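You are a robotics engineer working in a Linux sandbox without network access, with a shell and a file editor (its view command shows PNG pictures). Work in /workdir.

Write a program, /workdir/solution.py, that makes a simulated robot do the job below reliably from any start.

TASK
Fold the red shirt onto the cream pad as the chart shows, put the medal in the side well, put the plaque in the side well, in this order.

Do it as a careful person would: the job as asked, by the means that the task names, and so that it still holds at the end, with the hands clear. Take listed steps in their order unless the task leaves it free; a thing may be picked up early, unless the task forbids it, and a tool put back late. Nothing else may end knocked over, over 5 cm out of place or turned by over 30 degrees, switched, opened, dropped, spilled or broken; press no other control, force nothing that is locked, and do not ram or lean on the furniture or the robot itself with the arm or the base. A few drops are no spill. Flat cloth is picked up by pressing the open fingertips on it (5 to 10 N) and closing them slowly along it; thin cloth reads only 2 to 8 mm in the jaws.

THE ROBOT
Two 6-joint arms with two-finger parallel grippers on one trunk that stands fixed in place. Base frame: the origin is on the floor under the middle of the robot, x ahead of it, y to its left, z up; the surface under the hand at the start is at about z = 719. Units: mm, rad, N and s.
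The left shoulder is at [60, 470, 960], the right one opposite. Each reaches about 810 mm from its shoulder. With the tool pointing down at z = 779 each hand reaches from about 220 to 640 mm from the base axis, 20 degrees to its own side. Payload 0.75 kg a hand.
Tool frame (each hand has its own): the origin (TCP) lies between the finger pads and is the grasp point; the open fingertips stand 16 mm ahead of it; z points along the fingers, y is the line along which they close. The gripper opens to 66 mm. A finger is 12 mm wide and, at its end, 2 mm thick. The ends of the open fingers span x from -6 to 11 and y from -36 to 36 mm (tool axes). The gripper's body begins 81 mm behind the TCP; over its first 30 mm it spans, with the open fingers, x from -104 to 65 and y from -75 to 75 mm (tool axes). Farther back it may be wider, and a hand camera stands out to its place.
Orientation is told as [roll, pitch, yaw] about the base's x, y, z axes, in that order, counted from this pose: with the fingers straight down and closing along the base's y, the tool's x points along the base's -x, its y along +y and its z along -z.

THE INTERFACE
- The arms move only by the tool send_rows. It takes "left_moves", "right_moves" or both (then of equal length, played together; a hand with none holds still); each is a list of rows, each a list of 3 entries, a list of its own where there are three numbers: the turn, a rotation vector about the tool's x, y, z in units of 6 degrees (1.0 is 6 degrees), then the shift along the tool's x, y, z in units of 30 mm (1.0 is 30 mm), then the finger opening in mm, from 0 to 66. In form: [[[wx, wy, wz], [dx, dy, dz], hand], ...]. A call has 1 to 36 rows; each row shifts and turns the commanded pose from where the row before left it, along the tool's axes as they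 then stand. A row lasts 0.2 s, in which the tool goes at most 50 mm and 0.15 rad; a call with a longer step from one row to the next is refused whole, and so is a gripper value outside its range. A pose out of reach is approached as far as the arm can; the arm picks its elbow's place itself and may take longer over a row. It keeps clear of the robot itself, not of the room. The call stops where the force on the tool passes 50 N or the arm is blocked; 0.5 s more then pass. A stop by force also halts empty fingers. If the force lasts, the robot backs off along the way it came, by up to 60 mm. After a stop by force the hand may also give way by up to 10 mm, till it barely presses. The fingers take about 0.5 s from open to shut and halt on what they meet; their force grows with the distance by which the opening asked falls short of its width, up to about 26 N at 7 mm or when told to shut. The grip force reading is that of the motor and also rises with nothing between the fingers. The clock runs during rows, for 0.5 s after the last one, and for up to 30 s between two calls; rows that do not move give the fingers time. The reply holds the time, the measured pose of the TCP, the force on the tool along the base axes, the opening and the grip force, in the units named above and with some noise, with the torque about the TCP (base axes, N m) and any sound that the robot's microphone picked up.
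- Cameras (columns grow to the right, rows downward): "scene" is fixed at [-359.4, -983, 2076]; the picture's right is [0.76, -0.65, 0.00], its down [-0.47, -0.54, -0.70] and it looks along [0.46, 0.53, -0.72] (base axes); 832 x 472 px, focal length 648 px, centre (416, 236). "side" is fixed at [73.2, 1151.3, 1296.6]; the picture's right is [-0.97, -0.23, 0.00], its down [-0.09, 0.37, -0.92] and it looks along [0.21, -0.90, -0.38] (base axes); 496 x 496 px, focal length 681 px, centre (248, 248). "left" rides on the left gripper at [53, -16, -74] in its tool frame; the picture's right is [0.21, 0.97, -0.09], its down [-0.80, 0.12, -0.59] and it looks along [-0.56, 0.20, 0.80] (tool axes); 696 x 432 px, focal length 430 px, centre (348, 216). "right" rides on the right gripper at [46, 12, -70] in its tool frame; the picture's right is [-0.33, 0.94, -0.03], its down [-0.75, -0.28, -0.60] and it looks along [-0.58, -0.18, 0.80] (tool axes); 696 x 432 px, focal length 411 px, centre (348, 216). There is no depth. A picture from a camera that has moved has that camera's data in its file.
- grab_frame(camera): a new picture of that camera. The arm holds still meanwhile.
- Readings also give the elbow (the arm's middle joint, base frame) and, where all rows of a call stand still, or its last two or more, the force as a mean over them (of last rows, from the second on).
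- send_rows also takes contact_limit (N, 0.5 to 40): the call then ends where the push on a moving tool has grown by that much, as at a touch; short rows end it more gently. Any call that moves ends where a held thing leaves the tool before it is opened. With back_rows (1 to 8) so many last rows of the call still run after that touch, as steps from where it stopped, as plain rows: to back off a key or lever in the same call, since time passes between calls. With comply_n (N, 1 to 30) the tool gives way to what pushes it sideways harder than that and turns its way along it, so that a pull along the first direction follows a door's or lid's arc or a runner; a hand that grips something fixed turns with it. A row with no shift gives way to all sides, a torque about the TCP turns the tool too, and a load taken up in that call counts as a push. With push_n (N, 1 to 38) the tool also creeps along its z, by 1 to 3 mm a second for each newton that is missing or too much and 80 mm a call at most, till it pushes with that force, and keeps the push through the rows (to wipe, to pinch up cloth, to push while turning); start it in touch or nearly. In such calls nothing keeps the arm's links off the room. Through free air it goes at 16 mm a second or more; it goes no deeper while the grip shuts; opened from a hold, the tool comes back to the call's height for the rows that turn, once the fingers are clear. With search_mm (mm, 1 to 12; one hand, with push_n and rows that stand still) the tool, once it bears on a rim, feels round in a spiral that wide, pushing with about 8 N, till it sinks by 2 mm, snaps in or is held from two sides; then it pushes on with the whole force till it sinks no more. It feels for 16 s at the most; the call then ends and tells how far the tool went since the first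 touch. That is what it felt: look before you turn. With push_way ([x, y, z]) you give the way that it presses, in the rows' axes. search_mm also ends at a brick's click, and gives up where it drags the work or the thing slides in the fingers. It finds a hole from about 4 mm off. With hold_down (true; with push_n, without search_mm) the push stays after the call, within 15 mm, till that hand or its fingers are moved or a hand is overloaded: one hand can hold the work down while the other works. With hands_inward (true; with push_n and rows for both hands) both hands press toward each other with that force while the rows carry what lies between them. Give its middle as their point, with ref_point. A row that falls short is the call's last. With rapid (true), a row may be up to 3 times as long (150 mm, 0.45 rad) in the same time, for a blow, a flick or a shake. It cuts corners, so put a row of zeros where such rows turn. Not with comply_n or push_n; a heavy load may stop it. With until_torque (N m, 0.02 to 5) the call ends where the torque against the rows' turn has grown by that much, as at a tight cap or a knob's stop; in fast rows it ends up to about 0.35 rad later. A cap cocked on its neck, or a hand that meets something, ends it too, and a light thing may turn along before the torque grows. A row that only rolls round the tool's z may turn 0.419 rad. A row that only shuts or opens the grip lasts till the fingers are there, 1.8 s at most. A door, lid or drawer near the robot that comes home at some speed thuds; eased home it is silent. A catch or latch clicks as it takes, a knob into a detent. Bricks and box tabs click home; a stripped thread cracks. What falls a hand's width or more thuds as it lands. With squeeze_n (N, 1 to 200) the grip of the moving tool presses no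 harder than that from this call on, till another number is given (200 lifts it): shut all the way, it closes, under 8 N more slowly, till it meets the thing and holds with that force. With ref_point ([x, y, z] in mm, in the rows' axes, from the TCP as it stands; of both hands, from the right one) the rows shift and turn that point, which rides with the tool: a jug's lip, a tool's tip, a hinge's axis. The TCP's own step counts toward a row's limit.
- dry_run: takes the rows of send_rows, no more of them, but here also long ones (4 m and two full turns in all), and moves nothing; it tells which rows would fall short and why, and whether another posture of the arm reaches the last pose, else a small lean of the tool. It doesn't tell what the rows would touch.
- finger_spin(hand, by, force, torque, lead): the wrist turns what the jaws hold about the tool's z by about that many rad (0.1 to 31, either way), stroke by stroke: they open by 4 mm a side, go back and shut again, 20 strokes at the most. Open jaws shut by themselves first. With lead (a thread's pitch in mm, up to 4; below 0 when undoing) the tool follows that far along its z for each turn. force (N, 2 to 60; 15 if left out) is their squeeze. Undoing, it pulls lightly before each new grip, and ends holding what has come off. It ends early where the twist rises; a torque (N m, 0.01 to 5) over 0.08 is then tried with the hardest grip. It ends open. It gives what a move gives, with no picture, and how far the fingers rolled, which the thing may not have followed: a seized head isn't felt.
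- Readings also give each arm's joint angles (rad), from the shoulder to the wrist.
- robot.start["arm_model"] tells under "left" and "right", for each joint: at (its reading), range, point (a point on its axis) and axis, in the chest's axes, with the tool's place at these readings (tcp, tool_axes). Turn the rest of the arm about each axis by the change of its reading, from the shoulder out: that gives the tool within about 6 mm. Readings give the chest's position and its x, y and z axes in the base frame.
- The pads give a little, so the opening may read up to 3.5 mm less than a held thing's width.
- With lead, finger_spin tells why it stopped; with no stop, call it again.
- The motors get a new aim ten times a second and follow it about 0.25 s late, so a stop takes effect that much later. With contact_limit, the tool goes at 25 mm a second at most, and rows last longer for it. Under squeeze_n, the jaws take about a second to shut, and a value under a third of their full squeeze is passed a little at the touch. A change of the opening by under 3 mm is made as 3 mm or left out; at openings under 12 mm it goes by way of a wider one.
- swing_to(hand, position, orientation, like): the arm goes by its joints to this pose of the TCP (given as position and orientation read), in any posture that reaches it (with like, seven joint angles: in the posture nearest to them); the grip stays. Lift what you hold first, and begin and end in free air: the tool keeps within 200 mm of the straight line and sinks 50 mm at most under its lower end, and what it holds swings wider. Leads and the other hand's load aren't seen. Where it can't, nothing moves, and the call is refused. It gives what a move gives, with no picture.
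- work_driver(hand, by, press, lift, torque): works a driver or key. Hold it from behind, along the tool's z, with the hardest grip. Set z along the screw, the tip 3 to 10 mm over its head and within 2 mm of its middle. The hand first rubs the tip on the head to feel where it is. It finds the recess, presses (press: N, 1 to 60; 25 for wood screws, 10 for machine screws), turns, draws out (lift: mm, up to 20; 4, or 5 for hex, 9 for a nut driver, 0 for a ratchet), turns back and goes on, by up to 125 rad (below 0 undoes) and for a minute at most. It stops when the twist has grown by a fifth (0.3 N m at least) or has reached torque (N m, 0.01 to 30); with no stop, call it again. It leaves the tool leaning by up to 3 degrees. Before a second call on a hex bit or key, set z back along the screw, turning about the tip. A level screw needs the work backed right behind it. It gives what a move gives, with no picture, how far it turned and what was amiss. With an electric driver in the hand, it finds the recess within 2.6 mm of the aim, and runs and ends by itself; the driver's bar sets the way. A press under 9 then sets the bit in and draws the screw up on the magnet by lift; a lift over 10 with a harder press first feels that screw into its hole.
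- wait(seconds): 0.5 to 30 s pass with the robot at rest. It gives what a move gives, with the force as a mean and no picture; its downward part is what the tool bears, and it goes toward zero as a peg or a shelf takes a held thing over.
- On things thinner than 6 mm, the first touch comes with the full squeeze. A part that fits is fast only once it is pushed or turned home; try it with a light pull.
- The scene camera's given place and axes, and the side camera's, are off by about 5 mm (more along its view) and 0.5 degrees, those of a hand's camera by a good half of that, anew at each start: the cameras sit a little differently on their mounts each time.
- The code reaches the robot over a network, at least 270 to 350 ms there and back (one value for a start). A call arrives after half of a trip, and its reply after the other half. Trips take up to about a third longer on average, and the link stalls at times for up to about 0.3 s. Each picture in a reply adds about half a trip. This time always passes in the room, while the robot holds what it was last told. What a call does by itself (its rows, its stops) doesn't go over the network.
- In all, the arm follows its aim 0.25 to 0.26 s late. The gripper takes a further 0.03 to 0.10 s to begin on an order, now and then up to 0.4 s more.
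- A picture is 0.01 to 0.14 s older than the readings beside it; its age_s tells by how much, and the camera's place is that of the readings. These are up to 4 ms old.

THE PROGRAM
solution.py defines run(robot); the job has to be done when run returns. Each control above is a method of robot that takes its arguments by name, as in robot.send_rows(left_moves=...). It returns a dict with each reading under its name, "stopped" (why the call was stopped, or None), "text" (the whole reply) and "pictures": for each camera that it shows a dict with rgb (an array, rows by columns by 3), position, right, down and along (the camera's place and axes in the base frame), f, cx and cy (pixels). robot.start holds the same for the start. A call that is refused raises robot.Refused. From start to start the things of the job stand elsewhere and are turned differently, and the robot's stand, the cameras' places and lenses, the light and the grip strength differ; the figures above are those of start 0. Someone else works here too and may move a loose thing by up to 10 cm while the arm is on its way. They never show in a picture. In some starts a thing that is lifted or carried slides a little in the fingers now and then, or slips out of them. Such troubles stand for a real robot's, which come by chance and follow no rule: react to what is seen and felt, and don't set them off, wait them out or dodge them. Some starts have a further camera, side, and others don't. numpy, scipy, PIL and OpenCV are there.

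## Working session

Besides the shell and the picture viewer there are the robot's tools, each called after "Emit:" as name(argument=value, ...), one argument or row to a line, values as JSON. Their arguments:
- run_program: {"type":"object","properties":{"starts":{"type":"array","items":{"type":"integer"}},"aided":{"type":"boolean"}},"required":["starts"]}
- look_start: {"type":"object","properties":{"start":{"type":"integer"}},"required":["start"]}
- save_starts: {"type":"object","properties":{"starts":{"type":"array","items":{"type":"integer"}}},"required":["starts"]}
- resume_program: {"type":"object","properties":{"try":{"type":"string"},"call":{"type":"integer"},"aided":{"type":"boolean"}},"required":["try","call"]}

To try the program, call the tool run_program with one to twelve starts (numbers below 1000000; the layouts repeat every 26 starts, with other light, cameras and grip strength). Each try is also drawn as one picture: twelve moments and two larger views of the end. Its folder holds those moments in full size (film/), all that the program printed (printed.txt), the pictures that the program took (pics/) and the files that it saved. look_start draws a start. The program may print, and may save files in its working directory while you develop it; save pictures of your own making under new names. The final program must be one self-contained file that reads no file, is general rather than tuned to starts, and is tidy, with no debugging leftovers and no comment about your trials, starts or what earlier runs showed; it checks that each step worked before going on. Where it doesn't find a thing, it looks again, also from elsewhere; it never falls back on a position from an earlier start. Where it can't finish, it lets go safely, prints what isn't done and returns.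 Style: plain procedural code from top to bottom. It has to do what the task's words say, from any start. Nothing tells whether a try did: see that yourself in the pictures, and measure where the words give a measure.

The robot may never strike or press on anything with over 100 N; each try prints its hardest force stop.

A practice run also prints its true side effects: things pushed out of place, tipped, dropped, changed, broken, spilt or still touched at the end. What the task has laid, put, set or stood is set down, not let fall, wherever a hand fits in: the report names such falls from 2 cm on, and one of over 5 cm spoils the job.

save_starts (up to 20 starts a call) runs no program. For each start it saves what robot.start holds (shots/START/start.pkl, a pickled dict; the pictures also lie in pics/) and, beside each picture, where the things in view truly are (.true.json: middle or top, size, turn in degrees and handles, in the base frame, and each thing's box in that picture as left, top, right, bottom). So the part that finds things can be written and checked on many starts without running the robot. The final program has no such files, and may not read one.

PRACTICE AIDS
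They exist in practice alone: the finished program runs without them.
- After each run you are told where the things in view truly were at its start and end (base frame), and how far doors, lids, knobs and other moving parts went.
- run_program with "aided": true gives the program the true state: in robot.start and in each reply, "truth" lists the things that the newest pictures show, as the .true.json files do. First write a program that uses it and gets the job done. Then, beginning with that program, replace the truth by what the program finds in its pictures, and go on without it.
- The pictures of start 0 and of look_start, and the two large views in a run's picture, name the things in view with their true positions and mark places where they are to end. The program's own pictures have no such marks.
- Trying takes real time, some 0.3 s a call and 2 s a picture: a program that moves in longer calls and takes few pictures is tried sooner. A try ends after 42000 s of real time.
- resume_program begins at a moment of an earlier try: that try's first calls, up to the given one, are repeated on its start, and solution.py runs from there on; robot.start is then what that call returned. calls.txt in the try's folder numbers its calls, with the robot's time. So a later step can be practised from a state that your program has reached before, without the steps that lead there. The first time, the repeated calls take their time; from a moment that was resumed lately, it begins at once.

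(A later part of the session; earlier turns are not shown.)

View /workdir/tmp/m.png

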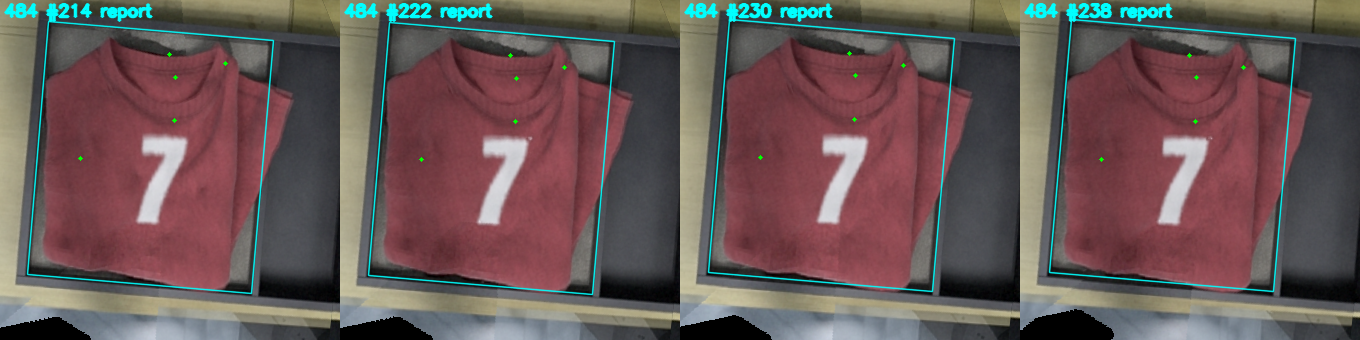

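```bash
cd /workdir && sh dev/final.sh && cmp solution.py tmp/final_2.py && wc solution.py && cat src/g_pack.py
```

```text
1450 solution.py
0
 1450  9015 69805 solution.py


# ---------------------------------------------------------------- folding in half and laying on the pad

CHART_SIZE = np.array([220.0, 180.0])   # length and width of the folded shirt
TOW_SHEAR = 16.0   # towing drags the lower half this far to the right, so the collar is laid there beforehand


def see_strip(frame):
    """Map, frame and size of the shirt with both sides folded in."""
    cloth = see_cloth(frame[:2], frame[2], 10.0)
    strip, size = fit_rectangle(cloth, frame[2])
    if size[0] < 330 or not 125 < size[1] < 215:
        raise Trouble('the sides are not folded in')
    return cloth, strip, size


def see_packet(frame, height=16.0):
    """Map, frame and size of the folded shirt. The number on its chest tells its length from its width."""
    shots = shoot_cloth(frame[:2], frame[2], height, 450)
    cloth = cloth_map(shots, height)[0]
    number = blobs(~grown(~cloth, 15) & (evidence(shots, is_cloth, TOP, height + 10) < 0), 80)
    if not number:
        raise Trouble('the chest is not on top')
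    upright = heading(np.linalg.eigh(np.cov(TOP[number[0]].T))[1][:, 1])
    return cloth, *fit_rectangle(cloth, frame[2] + wrap(upright - frame[2], np.pi))


def fold_range(strip):
    """From where to where along the strip the two hands can carry its shoulders."""
    along = np.arange(-450, 250, 5.0)
    left, right = (out_of(strip, np.c_[along, np.full_like(along, 78 * SIDE[hand])]) for hand in HANDS)
    stretch = np.maximum(reach('left', left), reach('right', right))
    back = along[(stretch < 700) & (left[:, 0] > 228) & (into(WORLD['table'], left)[:, 0] > -130)]
    return back.min(initial=0), along[stretch < 678].max(initial=-200)


def plan_half_fold(strip, size):
    """The nearest frame for the strip that is on the table, clear of the box, and in both hands' reach."""
    options, half = [], size[0] / 2
    ends = np.array([[half - 50, 0], [50 - half, 0]])
    for frame in itertools.product(np.arange(420, 620, 10), np.arange(-140, 60, 10), np.arange(0.5, 1.2, 0.05)):
        frame = np.array(frame)
        corners = out_of(frame, rectangle(-1, 1, -1, 1) * size / 2)
        press, left = out_of(frame, [ends[0], [25 - half, 78]])
        faults = [*(-5 - into(WORLD['table'], corners)[:, 0]), *(corners[:, 1] + 15 - box_edge(corners[:, 0])), 300 - left[0],
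                  (reach('left', press) - 675) / 2, reach('left', left) - 635, (358 - np.ptp(fold_range(frame))) / 3]
        sliding = np.sum((into(frame, out_of(strip, ends)) - ends) ** 2)
        options.append((np.sum(np.maximum(faults, 0) ** 2) + sliding / 1500, frame))
    return min(options, key=lambda option: option[0])[1]


def turn_strip(strip):
    """Press two fingertips on the strip and slide it round till its collar is near the robot."""
    cloth, strip, size = see_strip(strip)
    goal = plan_half_fold(strip, size)
    say('turn', strip, size, goal, into(strip, truth_corners()).round().tolist())  #DEV

    def both(share, heights):
        frame = strip + (goal - strip) * share
        out = size[0] / 2 - 55 + 9 * share ** 0.4
        return {hand: at(hand, out_of(frame, [out * SIDE[hand], 0]), heights[hand], frame[2] - QUARTER) for hand in HANDS}

    swing(both(0, dict.fromkeys(HANDS, 100)))
    pressed = touch_down(both(0, dict.fromkeys(HANDS, 2)), 3.0)
    move(*[both(share, {hand: pressed[hand][0][2] - WORLD['z'] for hand in HANDS}) for share in np.linspace(0, 1, 10) ** 1.3])
    move({hand: raised(aim(hand), 90) for hand in HANDS})
    return goal


def collar_offset(local):
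    """How far the middle between the collar's two tips lies to the left in the strip."""
    hull = cv2.convexHull(local.astype(np.float32))[:, 0]
    middles, spans = (hull + np.roll(hull, 1, 0)) / 2, abs(hull - np.roll(hull, 1, 0))[:, 1]
    return np.clip(middles[np.argmax(spans * (middles[:, 0] < hull[:, 0].min() + 30)), 1], -20, 20)


def hem_shift(strip, corner):
    """How far the hem's left corner lies off this place in the strip's frame, as the left camera sees it past the collar."""
    shot = photograph('left')

    def seen(test, places):
        return from_above(shot, test(shot).astype(np.float32), out_of(strip, places + corner), 7.0)

    end, side = grid((-35, -150), (42, -9), 2), grid((-55, -56), (-25, 46), 2)
    along = (seen(is_cloth, end) - seen(is_wood, end)).cumsum(axis=0)
    ends = end[along.argmax(axis=0), 0, 0][along.max(axis=0) > np.maximum(along[-1], 0) + 3]
    x = np.percentile(ends, 20) if len(ends) > 10 else 0.0   # raised flaps seem to reach farther than the flat part
    across = 2 * seen(is_cloth, side).mean(axis=0) - 1
    y = side[0, across.cumsum().argmax(), 1] if min(across[0], -across[-1]) > 0.2 else 0.0
    say('seehem', *corner, x, y, into(strip, truth_corners()).round().tolist())  #DEV
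    return np.clip([x, y], -30, [16, 30])


def fold_in_half(strip):
    """Take the strip by its shoulders, draw it near, and roll the collar over to the hem, which brings the chest on top."""
    cloth, strip, size = see_strip(strip)
    say('half', strip, size, into(strip, truth_corners()).round().tolist())  #DEV
    local = into(strip, TOP[cloth])
    across = local[abs(local[:, 0] + size[0] / 2 - 40) < 10, 1]
    sides, leans = {'left': across.max() - 7, 'right': across.min() + 11}, {'left': 0.35, 'right': 0.0}
    pinch({hand: edge_grip(hand, cloth, out_of(strip, [45 - size[0] / 2, sides[hand]]), strip[2] - QUARTER,
                           36.0, 12.0, 0.3, leans[hand]) for hand in HANDS}, cloth)
    held = into(strip, [aim(hand)[0] for hand in HANDS])
    start, aside = held[:, 0].mean(), -TOW_SHEAR - 0.3 * collar_offset(local)

    def both(x, height, turn, opening=0.0):
        poses = {}
        for hand, (along, y) in zip(HANDS, held):
            place = np.array([x + (along - start) * np.cos(turn), y + 4 * SIDE[hand]])
            place += np.array([5 * SIDE[hand], aside]) * max(turn - 1, 0) / (np.pi - 1)
            poses[hand] = at(hand, out_of(strip, place), height - (along - start) * np.sin(turn), strip[2] - QUARTER, opening,
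                             0.15 + leans[hand])
        return poses

    back, end = fold_range(strip)
    lead = 18 + 0.4 * np.ptp(held[:, 0])   # by how much the collar's tip comes to lie ahead of the fingers
    stroke = 6 - 2 * start - lead
    height = np.interp(stroke - (end - back), [20, 50, 76, 104], [85, 120, 150, 185])   # lifting draws the strip in as well
    back = end - stroke + np.interp(height, [85, 120, 150, 185], [20, 50, 76, 104])
    move(both(start, 45, 0.7), both(back, height, 1.0), both(back + 100, height, 1.7))
    check_hold(HANDS)
    say('hem', end, 'back', back, 'height', height, 'held', held.round().tolist(), into(strip, truth_corners()).round().tolist())  #DEV
    move(both(end - 150, 90, 2.2), both(end - 85, 77, 2.45))
    hem_left = np.percentile(local[abs(local[:, 0] - size[0] / 2 + 40) < 15, 1], 99)
    say('aside', aside)  #DEV
    end, aside = hem_shift(strip, [end + lead, hem_left]) + [end + np.interp(height, [85, 125], [-1, 8]), aside]
    move(both(end - 50, 70, 2.6), both(end - 14, 42, 2.9), both(end, 22, np.pi))
    check_hold(HANDS)
    move(*[both(end + x, height, np.pi, 22.0) for x, height in ((0, 22), (10, 22), (35, 24), (35, 100))])
    return np.r_[out_of(strip, [end - 85, 0]), strip[2]]


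def bring_to_box(packet):
    """Slide the folded shirt to the side of the box, with the left end of its fold leading."""
    pad = WORLD['pad']
    for _ in range(3):
        cloth, packet, size = see_packet(packet)
        say('square', packet, size, into(packet, truth_corners()).round().tolist())  #DEV
        if packet[2] < pad[2] + 0.15:
            break
        x, y = into(pad, packet)
        goal = out_of(pad, [np.clip(x, min(0, (y + 355) * 0.7), 70), min(y, -355)])
        turn = max(pad[2] - 0.3 - packet[2], -1.5)
        shove('right', packet[:2], goal, -turn / 2, turn, 8.0)
        packet = np.r_[goal, packet[2] + 0.7 * turn]
    return packet


def tow_onto_pad(packet):
    """Take the folded shirt by the left end of its fold and draw it over the well, in a curve that leaves it square."""
    see_box()
    pad = WORLD['pad']
    cloth, packet, size = see_packet(packet)
    say('packet', packet, size, into(packet, truth_corners()).round().tolist())  #DEV
    swing({'right': rest('right')})
    inside = outmost(TOP[cloth], packet[2] + 2.36) + turned([20, -20], packet[2])
    pinch({'left': edge_grip('left', cloth, inside, packet[2] + QUARTER, 46.0, 10.0, 0.4, 0.0)}, cloth, 5.0)
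    held, yaw = into(packet, aim('left')[0]) + [0, 5], wrap(yaw_of(aim('left')) - packet[2])
    way = [(into(pad, aim('left')[0]), 55, packet[2] - pad[2]), ((75, -150), 60, -0.6), ((75, 10), 60, -0.8),
           (held + [125, 4], 60, -0.65), (held + [25, 2], 50, -0.1), (held, PAD_TOP + 12, 0.0)]
    say('held', held, 'start', way[0][0])  #DEV
    move(*[{'left': at('left', out_of(pad, xy), height, yaw + pad[2] + turn, 0.0, 0.0)} for xy, height, turn in way], step=20)
    check_hold(['left'])
    let_go(['left'])


def smooth_on_pad():
    """Pat down the ridge that the pinch has left, stroke the collar flat, and check how the shirt lies."""
    pad = WORLD['pad']
    packet = see_packet(pad, PAD_TOP + 14)[1]
    if abs(into(pad, packet)).max() > 45:
        raise Trouble('the shirt is not on the pad')
    places = out_of(packet, list(itertools.product((20, -15, -45, -70), (-42, 42))))
    pats = [at('left', xy, PAD_TOP + 7, packet[2], 50.0, 0.0) for xy in places]
    stroke = [at('left', out_of(packet, [x, 0]), PAD_TOP + height, packet[2], 60.0, 0.0)
              for x, height in ((20, 57), (35, 24), (115, 24), (115, 100))]
    swing({'left': raised(pats[0], 80)})
    move(*[{'left': raised(pose, height)} for pose in pats for height in (50, 50, 0, 0, 50)],
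         *[{'left': pose} for pose in stroke])
    cloth, packet, size = see_packet(pad, PAD_TOP + 14)
    say('onpad', into(pad, packet), np.degrees(packet[2] - pad[2]), size, into(pad, truth_corners()).round().tolist())  #DEV
    offset, askew = np.linalg.norm(into(pad, packet)), np.degrees(abs(packet[2] - pad[2]))
    overhang = (abs(into(packet, TOP[cloth])) - size / 2).max()
    print(f'The shirt is {size[0]:.0f} by {size[1]:.0f} mm, {offset:.0f} mm off the middle and {askew:.0f} degrees askew; '
          f'it sticks out by {overhang:.0f} mm at most.')
    if max(*abs(size - CHART_SIZE), offset) > 25 or askew > 12 or overhang > 15:
        print('Not done: folding the shirt as neatly as the chart shows.')
```

```bash
cd /workdir && cat src/z_run.py && cat tmp/t2.py && cat dev/res.sh && ls; ls tries 2>/dev/null | tail -30
```

```text
# ---------------------------------------------------------------- the job

def attempt(step, *arguments):
    """Do a step, and look anew if the shirt is moved while the hands are on their way."""
    for _ in range(3):
        try:
            return step(*arguments)
        except Moved:
            print('The shirt has moved: looking again.')
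    return step(*arguments)


def fold_shirt():
    park_blocks()
    attempt(take_sleeves)
    frame = lay_by_sleeves()
    for step in (open_collar, fold_near_side, lay_across, fold_far_side, turn_strip, fold_in_half, bring_to_box):
        frame = attempt(step, frame)
    attempt(tow_onto_pad, frame)
    smooth_on_pad()


def withdraw():
    """Lower and let go of whatever is held, and take the hands clear."""
    holding = [hand for hand in HANDS if aim(hand)[2] == 0 and width(hand) > 0.4]
    if holding:
        move({hand: raised(aim(hand), min(WORLD['z'] + RIM + 10 - aim(hand)[0][2], 0)) for hand in holding})
        let_go(holding, 66.0)
    move({hand: raised(aim(hand), max(WORLD['z'] + 110 - aim(hand)[0][2], 0), 66.0) for hand in HANDS})
    swing({hand: rest(hand) for hand in HANDS})


def run(robot):
    to_do = ['folding the shirt onto the pad', 'putting the medal in the well', 'putting the plaque in the well']
    begin(robot)
    try:
        survey()
        fold_shirt()
        to_do.pop(0)
        put_in_well('medal', 50)
        to_do.pop(0)
        put_in_well('plaque', -45)
    except Trouble as trouble:
        print(f'Stopped because {trouble}. Not done: {", ".join(to_do)}.')
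        say(traceback.format_exc())  #DEV
    try:
        withdraw()
    except Trouble as trouble:
        print(f'The hands may not be clear: {trouble}.')
def report(tag):
    pad = WORLD['pad']
    cloth, packet, size = see_packet(pad, PAD_TOP + 14)
    local = into(packet, TOP[cloth])
    print(tag, into(pad, packet).round(), np.degrees(packet[2] - pad[2]).round(), size.round(), 'out F,L,N,R', (np.r_[local.max(0), -local.min(0)] - np.r_[size, size] / 2).round(), into(pad, truth_corners()).round().tolist())
    return cloth, packet, size

def push_in(packet, start, end):
    pad = WORLD['pad']
    places = out_of(packet, np.linspace(start, end, 10))
    yaw = packet[2] + wrap(heading(end - start), np.pi)
    heights = [min(depth(PAD, into(pad, xy + turned([[0, 15], [0, -15]], yaw)))) for xy in places]
    poses = [at('left', xy, np.interp(d, [7, 11], [RIM + 1, PAD_TOP + 3]), yaw, 26.0, 0.0) for xy, d in zip(places, heights)]
    swing({'left': raised(poses[0], 80)})
    move({'left': raised(poses[0], 25)})
    trim(['left'])
    move(*[{'left': pose} for pose in poses[:1] + poses])
    move({'left': raised(poses[-2], 10)}, {'left': raised(poses[-2], 80)})

def run0(robot):
    resume(robot, RUN, NN)
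    for k in range(3):
        cloth, packet, size = report('step %d' % k)
        local = into(packet, TOP[cloth])
        beyond = abs(local) - size / 2
        if beyond.max() < 12: return
        i, axis = np.unravel_index(beyond.argmax(), beyond.shape)
        out = np.eye(2)[axis] * np.sign(local[i, axis])
        place = local[(local @ out > local[i] @ out - 7) & (np.linalg.norm(local - local[i], axis=1) < 50)].mean(0)
        place = place - out * (place @ out)
        push_in(packet, place + out * (local[i] @ out + 14), place + out * (size[axis] / 2 + 4))
    report('end')
cd /workdir; sh dev/build.sh; cat $1 >> solution.py; echo "RUN,NN='$2',$3" >> solution.py
__pycache__
dev
pics
runs
shots
solution.py
src
start0
tmp
```

```bash
cd /workdir && ls runs | tail -30 && cat dev/fin.py && python dev/fin.py 063
```

```text
061_start483
061_start486
061_start487
061_start488
061_start490
062_start1040
062_start1069
062_start1098
062_start1127
062_start1156
062_start1185
062_start1214
062_start1243
062_start1272
062_start1297
062_start1325
062_start1346
063_start2081
063_start2108
063_start2136
063_start2163
063_start2191
063_start2218
063_start2246
063_start2273
063_start2301
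063_start2328
063_start2360
063_start2390
064_start484
# close-ups of the shirt on the pad in runs of the clean program
import glob,sys,json,cv2,numpy as np
ims=[]; K=int(sys.argv[2]) if len(sys.argv)>2 else 1
for r in sorted(glob.glob('/workdir/runs/'+sys.argv[1]+'*')):
    got=[]
    for f in sorted(glob.glob(r+'/pics/*_left.png')):
        c=json.load(open(f[:-3]+'json')); p=np.array(c['position']); A=np.array([c['right'],c['down'],c['along']])
        if int(f.split('/')[-1][:3])<150 or p[2]<1050: continue
        ray=A.T@[0,-.12,1]; g=p+ray*(755-p[2])/ray[2]
        if g[1]<270: continue
        X,Y=np.meshgrid(np.arange(230,-230,-1.),np.arange(230,-230,-1.),indexing='ij'); P=(np.dstack([X+g[0],Y+g[1],0*X+755])-p)@A.T
        im=cv2.remap(cv2.imread(f),(P[...,:2]/P[...,2:]*c['f']+[c['cx'],c['cy']]).astype(np.float32),None,cv2.INTER_LINEAR)
        m=(im[...,2]>1.7*im[...,1].astype(float)+5).astype(np.uint8)
        if m[160:300,160:300].mean()<.5: continue
        n,l,s,ce=cv2.connectedComponentsWithStats(m); k=1+s[1:,4].argmax(); (cx,cy),wh,a=cv2.minAreaRect(np.argwhere(l==k)[:,::-1].astype(np.float32)); a=(a+45)%90-45
        M=cv2.getRotationMatrix2D((cx,cy),a,1); M[:,2]+=[150-cx,150-cy]; o=cv2.warpAffine(im,M,(340,300)); o=(255*np.clip(o/np.percentile(o,98),0,1)**.85).astype(np.uint8)
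        cv2.rectangle(o,(60,40),(240,260),(255,255,0)); cv2.putText(o,r.split('start')[-1]+' #'+f.split('/')[-1][:3],(3,15),0,.5,(255,255,0),2); got.append(o)
    if got: ims.append(got[min(K,len(got)-1)])
while len(ims)%4: ims.append(ims[0]*0)
cv2.imwrite('/workdir/tmp/m.png',np.vstack([np.hstack(ims[i:i+4]) for i in range(0,len(ims),4)]))
```

```bash
cd /workdir && cat src/f_cloth.py
```

```text
# ---------------------------------------------------------------- handling cloth

def edge_grip(hand, cloth, inside, yaw, bite=26.0, clearance=12.0, slack=0.8, lean=0.15):
    """Open grip through a place on the cloth, with one finger on it and the other beyond the nearer edge."""
    yaw = yaw_of(level(hand, inside, yaw, 0, slack, lean))
    steps = np.arange(50)
    distance, outward = min((np.argmin(covered(cloth, inside + turned(np.c_[steps, 0 * steps], way)) & (steps < 49)), way)
                            for way in (yaw - QUARTER, yaw + QUARTER))
    return level(hand, inside + turned([distance + (clearance - bite) / 2, 0], outward), yaw, bite + clearance, 0.2, lean)


def cloth_shift(hand, cloth, xy):
    """How far the cloth round a place lies off its map, as seen from close by; None if it looks different."""
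    around = grid(xy - 70, xy + 71, 2)
    seen = evidence([photograph(hand)], is_cloth, around, 5.0)
    expected = 2 * covered(cloth, grid(xy - 100, xy + 101, 2)).astype(np.float32) - 1
    shifts = grid((-30, -30), (31, 31), 2)
    likeness = cv2.matchTemplate(expected, seen, cv2.TM_CCORR) / max(abs(seen).sum(), 1)
    likeness -= 0.002 * np.linalg.norm(shifts, axis=-1)
    say('shift', hand, -shifts.reshape(-1, 2)[likeness.argmax()], 'likeness %.2f seen %.2f' % (likeness.max(), abs(seen).mean()))  #DEV
    return -shifts.reshape(-1, 2)[likeness.argmax()] if likeness.max() > 0.55 else None


def pinch(grips, cloth, thickness=0.6, confirm=True):
    """Pinch the cloth with these hands; anew, farther in, where a hand holds less than the thickness of all the layers."""
    hands, middle = list(grips), TOP[cloth].mean(0)
    swing({hand: hover(hand, grip, 115) for hand, grip in grips.items()})
    for hand, (point, R, opening) in grips.items():
        shift = cloth_shift(hand, cloth, point[:2]) if confirm else (0, 0)
        if shift is None:
            raise Moved('the shirt has moved')
        grips[hand] = point + [*shift, 0], R, opening
    presses = (6.5, 8.0, 8.5, 9.0)
    for press in presses:
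        pressed = touch_down(grips, press)
        follow({hand: [pose, pose, raised(pose, 0, 0.0)] for hand, pose in pressed.items()})
        grips = {hand: raised(grip, 0, min(grip[2] + 12, 66.0)) for hand, grip in grips.items() if width(hand) < thickness}
        if not grips or press == presses[-1]:
            break
        move(*[{hand: raised(grip, height) for hand, grip in grips.items()} for height in (6, 6, 10, 45)])
        grips = {hand: (point + [*7 * unit(middle - point[:2]), 0], R, opening) for hand, (point, R, opening) in grips.items()}
    if min(width(hand) for hand in hands) < 0.6:
        raise Trouble('the shirt could not be pinched')


def check_hold(hands):
    if min(width(hand) for hand in hands) < 0.4:
        raise Trouble('the shirt slipped out of the fingers')


def let_go(hands, opening=34.0):
    move(*[{hand: raised(aim(hand), height, opening) for hand in hands} for height in (0, 0, 12, 90)])


# ---------------------------------------------------------------- spreading and folding

SPAN = 445.0        # between the grips on the two sleeve tips
STRIP_WIDTHS = (153.0, 164.0)   # at the hem; the soft folds spread to the chart's width as the shirt is handled
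FOLD_LENGTH = 392.0   # from hem to shoulder; beyond it the fold tapers to the collar
OTHER_SLEEVE = (60, -155)   # roughly where the second sleeve comes to lie, from where the first one was taken


def sleeve_of_heap(cloth):
    """Frame at the tip of the sleeve that sticks out of the heap to the left, its y pointing away from the heap."""
    points = TOP[cloth]
    middle = points.mean(0)
    leftward = points[abs(wrap(heading((points - middle).T) - 1.92)) < 1.05]
    tip = outmost(points, heading(leftward[np.linalg.norm(leftward - middle, axis=1).argmax()] - middle))
    return np.r_[tip, heading(tip - middle) - QUARTER], middle


def take_sleeves():
    """Draw the heap out by the sleeve that sticks out to the left, and take the other sleeve."""
    cloth = see_cloth(out_of(WORLD['table'], [170, 470]))
    heap, middle = sleeve_of_heap(cloth)
    say('heap', middle, heap * [1, 1, 57.3], into(heap, truth_corners()).round().tolist())  #DEV

    def stretch(shift):
        return max(reach('left', heap[:2] + shift), reach('right', out_of(heap, [65, -10]) + shift))

    shift = min(turned([[0, y] for y in range(-300, 301, 10)], WORLD['table'][2]), key=stretch)
    if stretch(0) > max(610, stretch(shift) + 25):
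        shove('left' if middle[1] + shift[1] / 2 > -20 else 'right', middle, middle + shift, heap[2], 0.2 - heap[2], 14.0)
        cloth = see_cloth(middle + shift)
        heap, middle = sleeve_of_heap(cloth)
        say('heap', middle, heap * [1, 1, 57.3], into(heap, truth_corners()).round().tolist())  #DEV
    cuff = np.r_[heap[:2], heap[2] + 0.53]
    near = into(cuff, TOP[cloth])
    inside = out_of(cuff, [-14, near[np.linalg.norm(near, axis=1) < 35, 1].max() - 8])
    swing({'right': rest('right')})
    pinch({'left': edge_grip('left', cloth, inside, cuff[2] - QUARTER, 22.0, 10.0, 0.2, 0.0)}, cloth)
    yaw = yaw_of(aim('left'))
    move(*[{'left': at('left', out_of(heap, [0, y]), height, yaw, 0.0, 0.15)}
           for y, height in ((25, 170), (95, 260), (135, 290))])
    check_hold(['left'])
    tip = out_of(heap, OTHER_SLEEVE)
    for distance in (330, 240):
        swing({'right': viewpoint('right', tip, distance)})
        cloth = cloth_map([photograph('right')], 4.0)[0]
        points = TOP[cloth & (np.linalg.norm(TOP - tip, axis=-1) < 80)]
        if len(points) < 100:
            raise Trouble('the second sleeve is not seen')
        tip = outmost(points, heap[2] - 0.7)
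        say('B', into(heap, tip), into(heap, truth_corners()).round().tolist())  #DEV
    pinch({'right': edge_grip('right', cloth, tip + turned([-16, 16], heap[2]), heap[2] + QUARTER)}, cloth, confirm=False)


def lay_by_sleeves():
    """Shake the shirt out and lay it down, hem first, with its left side in reach of both hands."""
    hem_y = min(190, box_edge(600) - 50)
    hem = np.array([60 + np.sqrt(650 ** 2 - (470 - hem_y) ** 2), hem_y])
    end = np.array([max(278, table_edge(100) + 30), min(hem_y - 58, 110)])
    end[1] = min(end[1], np.sqrt(635 ** 2 - (end[0] - 60) ** 2) - 470)
    while np.linalg.norm(hem - end) < 325 and heading(hem - end) < 0.45:
        end[1] -= 5
    frame = np.r_[end, max(heading(hem - end) + 0.25, 0.45)]
    short = max(0, 329 - np.linalg.norm(hem - end))
    say('lay1', hem, frame, short)  #DEV

    def both(x, height):
        return {hand: at(hand, out_of(frame, [x, y]), height, frame[2] - SIDE[hand] * QUARTER, 0.0, 0.3)
                for hand, y in zip(HANDS, (0, -SPAN))}

    move({'left': at('left', out_of(frame, [150, 50]), 330, frame[2] / 2 - QUARTER, 0.0, 0.3),
          'right': at('right', out_of(frame, [50, -270]), 280, frame[2] / 2 + QUARTER, 0.0, 0.3)}, both(150, 400))
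    check_hold(HANDS)
    move(both(300 - short, 370), both(270 - short, 290), both(50 - short / 4, 40), both(0, 15))
    check_hold(HANDS)
    let_go(HANDS)
    return frame


def see_spread(laid):
    cloth = see_cloth(out_of(laid, [120, -200]), laid[2] + QUARTER, distance=520)
    along = into(laid, TOP[cloth])[:, 0]
    if (along < 70).sum() < 100 or (along > 150).sum() < 2000:
        raise Trouble('the shirt does not lie spread')
    return cloth


def left_side(cloth, laid):
    """The spread shirt's left sleeve tip, the place beside its collar where the fold begins, and its left hem corner."""
    points = TOP[cloth]
    sleeve = outmost(points, laid[2] + 1.8)
    pivot = outmost(points[abs(np.linalg.norm(points - sleeve, axis=1) - 188) < 3], laid[2] + np.pi)
    return sleeve, pivot, outmost(points, laid[2] + 0.8)


def wipe_collar(cloth, laid):
    """Hold the back down and wipe the collar off it. Returns the frame of the left sleeve's tip."""
    points = TOP[cloth]
    left, right = (outmost(points, laid[2] + turn) for turn in (2.0, -2.0))
    angle = heading(left - right) - QUARTER
    laid = np.r_[(left + right) / 2 + turned([0, 227], angle), angle]
    say('spread', laid, np.linalg.norm(left - right), into(laid, truth_corners()).round().tolist())  #DEV
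    local = into(laid, points)
    hold = at('left', out_of(laid, [local[abs(local[:, 1] + 135) < 10, 0].max() - 25, -135]), 0, 0.6, 0.0, 0.52)
    behind = next(x for x in range(135, -200, -3) if reach('right', out_of(laid, [x, -145])) < 697)
    strokes = [[level('right', out_of(laid, [x, y]), angle + 0.37, 66.0, 0.4, 0.45) for x in np.linspace(start, -125, 5)]
               for start, y in ((behind, -145), (70, -190))]
    swing({'left': raised(hold, 100), 'right': raised(strokes[0][0], 100)})
    move(touch_down({'left': hold}, 14.0))
    for stroke in strokes:
        height = touch_down({'right': stroke[0]}, 4.0)['right'][0][2] - WORLD['z']
        move(*[{'right': raised(pose, height)} for pose in stroke], {'right': raised(stroke[-1], 60)}, step=22)
    move({hand: raised(aim(hand), 90) for hand in HANDS})
    return laid


def open_collar(laid):
    """The collar comes down flapped over the back: wipe till it lies open."""
    cloth = see_spread(laid)
    for _ in range(3):
        laid = wipe_collar(cloth, laid)
        cloth = see_spread(laid)
        if into(laid, left_side(cloth, laid)[1])[0] < -30:
            return laid
    raise Trouble('the collar does not lie open')


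def fold_over(line, flaps):
    """Lay the held hem corner and sleeve tip in over a fold line, whose frame has its x pointing out of the shirt."""
    starts = {hand: (into(line, aim(hand)[0])[1], yaw_of(aim(hand))) for hand in HANDS}

    def side(left, right, opening=0.0):
        return {hand: at(hand, out_of(line, [-share * flap, starts[hand][0]]), height, starts[hand][1], opening, 0.3)
                for hand, flap, (share, height) in zip(HANDS, flaps, (left, right))}

    move(side((-0.5, 35), (-0.65, 55)), side((-0.2, 38), (-0.26, 72)))
    check_hold(HANDS)
    move(side((0.15, 34), (0.13, 68)), side((0.45, 26), (0.48, 55)), side((0.64, 16), (0.74, 30)), side((0.67, 11), (0.79, 18)),
         side((0.67, 11), (0.79, 18), 20.0), side((0.7, 18), (0.87, 18), 20.0), side((0.75, 35), (1.03, 21), 20.0),
         side((0.75, 90), (1.03, 90), 20.0))


def fold_near_side(laid):
    """Draw the shirt a little to the left by its left hem corner and sleeve, and fold that side in."""
    cloth = see_spread(laid)
    sleeve, pivot, corner = left_side(cloth, laid)
    say('sleeve', into(laid, [sleeve, pivot, corner]).round().tolist(), into(laid, truth_corners()).round().tolist())  #DEV
    line = np.r_[pivot, heading(corner + turned([0, -82], laid[2]) - pivot) + QUARTER]
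    flaps = into(line, [corner, sleeve])[:, 0]
    pinch({'left': edge_grip('left', cloth, corner + turned([-18, -14], laid[2]), laid[2]),
           'right': edge_grip('right', cloth, sleeve + turned([6, -18], laid[2]), laid[2] - 0.3)}, cloth)
    pull = np.clip(reach('left', corner) - 565, 25, 90)
    say('pull', pull, flaps)  #DEV
    move({hand: at(hand, aim(hand)[0][:2] + turned([pull - 15, 0], line[2]), 50, yaw_of(aim(hand)), 0.0, 0.3) for hand in HANDS},
         step=20)
    fold_over(np.r_[out_of(line, [pull, 0]), line[2]], flaps)
    return np.r_[out_of(line, [pull, 0]), line[2] - QUARTER]


def plan_strip():
    """Frame for the near fold, at its hem end: on the table, clear of the other things, and in reach."""
    table, options = WORLD['table'], []
    for x, y, turn in itertools.product(np.arange(0, 150, 8), np.arange(450, 760, 12), np.arange(-0.4, 0.31, 0.05)):
        frame = np.r_[out_of(table, [x, y]), table[2] + turn]
        hem, shoulder_fold, far_hem, far_sleeve, collar = out_of(frame, [[0, 0], [0, -400], [220, 0], [320, -325], [90, -425]])
        faults = [20 - into(table, hem)[0], 15 - into(table, shoulder_fold)[0], 270 - hem[0], 290 - shoulder_fold[0],
                  hem[1] + 55 - box_edge(hem[0]), far_hem[1] + 55 - box_edge(far_hem[0]), 135 - into(table, collar)[1],
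                  (reach('left', far_hem) - 610) / 2, (reach('right', far_sleeve) - 610) / 2]
        options.append((np.sum(np.maximum(faults, 0) ** 2) + (30 * frame[2]) ** 2 + ((hem[1] - 130) / 20) ** 2, frame))
    return min(options, key=lambda option: option[0])[1]


def lay_across(fold):
    """Lift the shirt by both ends of its fold and lay it down across the table, so that its other side comes in reach."""
    cloth = see_cloth(out_of(fold, [200, -100]), fold[2], distance=520)
    points = TOP[cloth]
    top, corner = outmost(points, fold[2] + 2.22), outmost(points, fold[2] + 0.8)
    say('P,C', into(fold, [top, corner]).round().tolist(), into(fold, truth_corners()).round().tolist())  #DEV
    if (into(fold, points)[:, 1] > 50).sum() > 150:
        raise Trouble('the first side is not folded in')
    overhang = -into(WORLD['table'], top)[0] / np.cos(fold[2] - WORLD['table'][2])
    top = top + turned([np.clip(max(overhang, np.linalg.norm(corner - top) - FOLD_LENGTH), 0, 45), 0], fold[2])
    pinch({'left': edge_grip('left', cloth, corner + turned([-22, -28], fold[2]), fold[2] - QUARTER, 46.0, 8.0),
           'right': edge_grip('right', cloth, top + turned([14, -14], fold[2]), fold[2])}, cloth, 2.8)
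    frame = plan_strip()
    say('strip', frame, into(WORLD['table'], frame))  #DEV
    turn = frame[2] + QUARTER - fold[2]
    yaws = {hand: fold[2] + wrap(yaw_of(aim(hand)) - fold[2]) for hand in HANDS}
    span = np.linalg.norm(aim('left')[0] - aim('right')[0])
    say('span', np.linalg.norm(aim('left')[0] - aim('right')[0]))  #DEV

    def side(x, height, opening=0.0, wipe=0.0):
        places = out_of(frame, [[x + 8, wipe - 27], [x, -27 - span]])
        return {hand: at(hand, xy, height, yaws[hand] + turn, opening, 0.3) for hand, xy in zip(HANDS, places)}

    move({hand: at(hand, aim(hand)[0][:2] + turned([0, -50], fold[2]), 120, yaws[hand], 0.0, 0.3) for hand in HANDS},
         side(220, 345))
    check_hold(HANDS)
    move(side(360, 340), side(320, 300), side(65, 55), side(16, 14))
    check_hold(HANDS)
    move(side(16, 14, 30.0), side(16, 14, 30.0), side(16, 11, 30.0, 15), side(16, 11, 30.0, 55), side(16, 100, 30.0, 55))
    return frame


def fold_far_side(frame):
    """Fold the far side in by its hem corner and its sleeve, which leaves a strip."""
    cloth = see_cloth(out_of(frame, [150, -220]), frame[2] + QUARTER, distance=500)
    points = TOP[cloth]
    angle = max(frame[2] + np.arange(-0.5, 0.5, 0.01), key=lambda turn: turned(points - points.mean(0), -turn)[:, 0].min())
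    near = np.median(profile(turned(points, -angle))[0])
    corner = outmost(points[into(frame, points)[:, 1] > -150], angle + 0.8)
    frame = np.r_[turned([near, turned(corner, -angle)[1]], angle), angle]
    sleeve = outmost(points[into(frame, points)[:, 1] < -200], angle - 0.15)
    say('far', frame, 'D,B', into(frame, [corner, sleeve]).round().tolist(), into(frame, truth_corners()).round().tolist())  #DEV
    across = np.clip(into(frame, sleeve)[0] / 2 - 11, *STRIP_WIDTHS)   # the sleeve's tip is to end at the near edge
    line = np.r_[out_of(frame, [across, 0]), angle + 0.018]
    flaps = into(line, [corner, sleeve])[:, 0] - [0, 15]
    if flaps[0] < 10 or flaps[1] < 70:
        raise Trouble('the second side does not lie spread')
    pinch({'left': edge_grip('left', cloth, corner + turned([-14, -18], angle), angle - QUARTER),
           'right': edge_grip('right', cloth, sleeve + turned([-20, 5], angle), angle + 0.9)}, cloth)
    fold_over(line, flaps)
    return np.r_[out_of(frame, [across / 2, -210]), angle + QUARTER]
```

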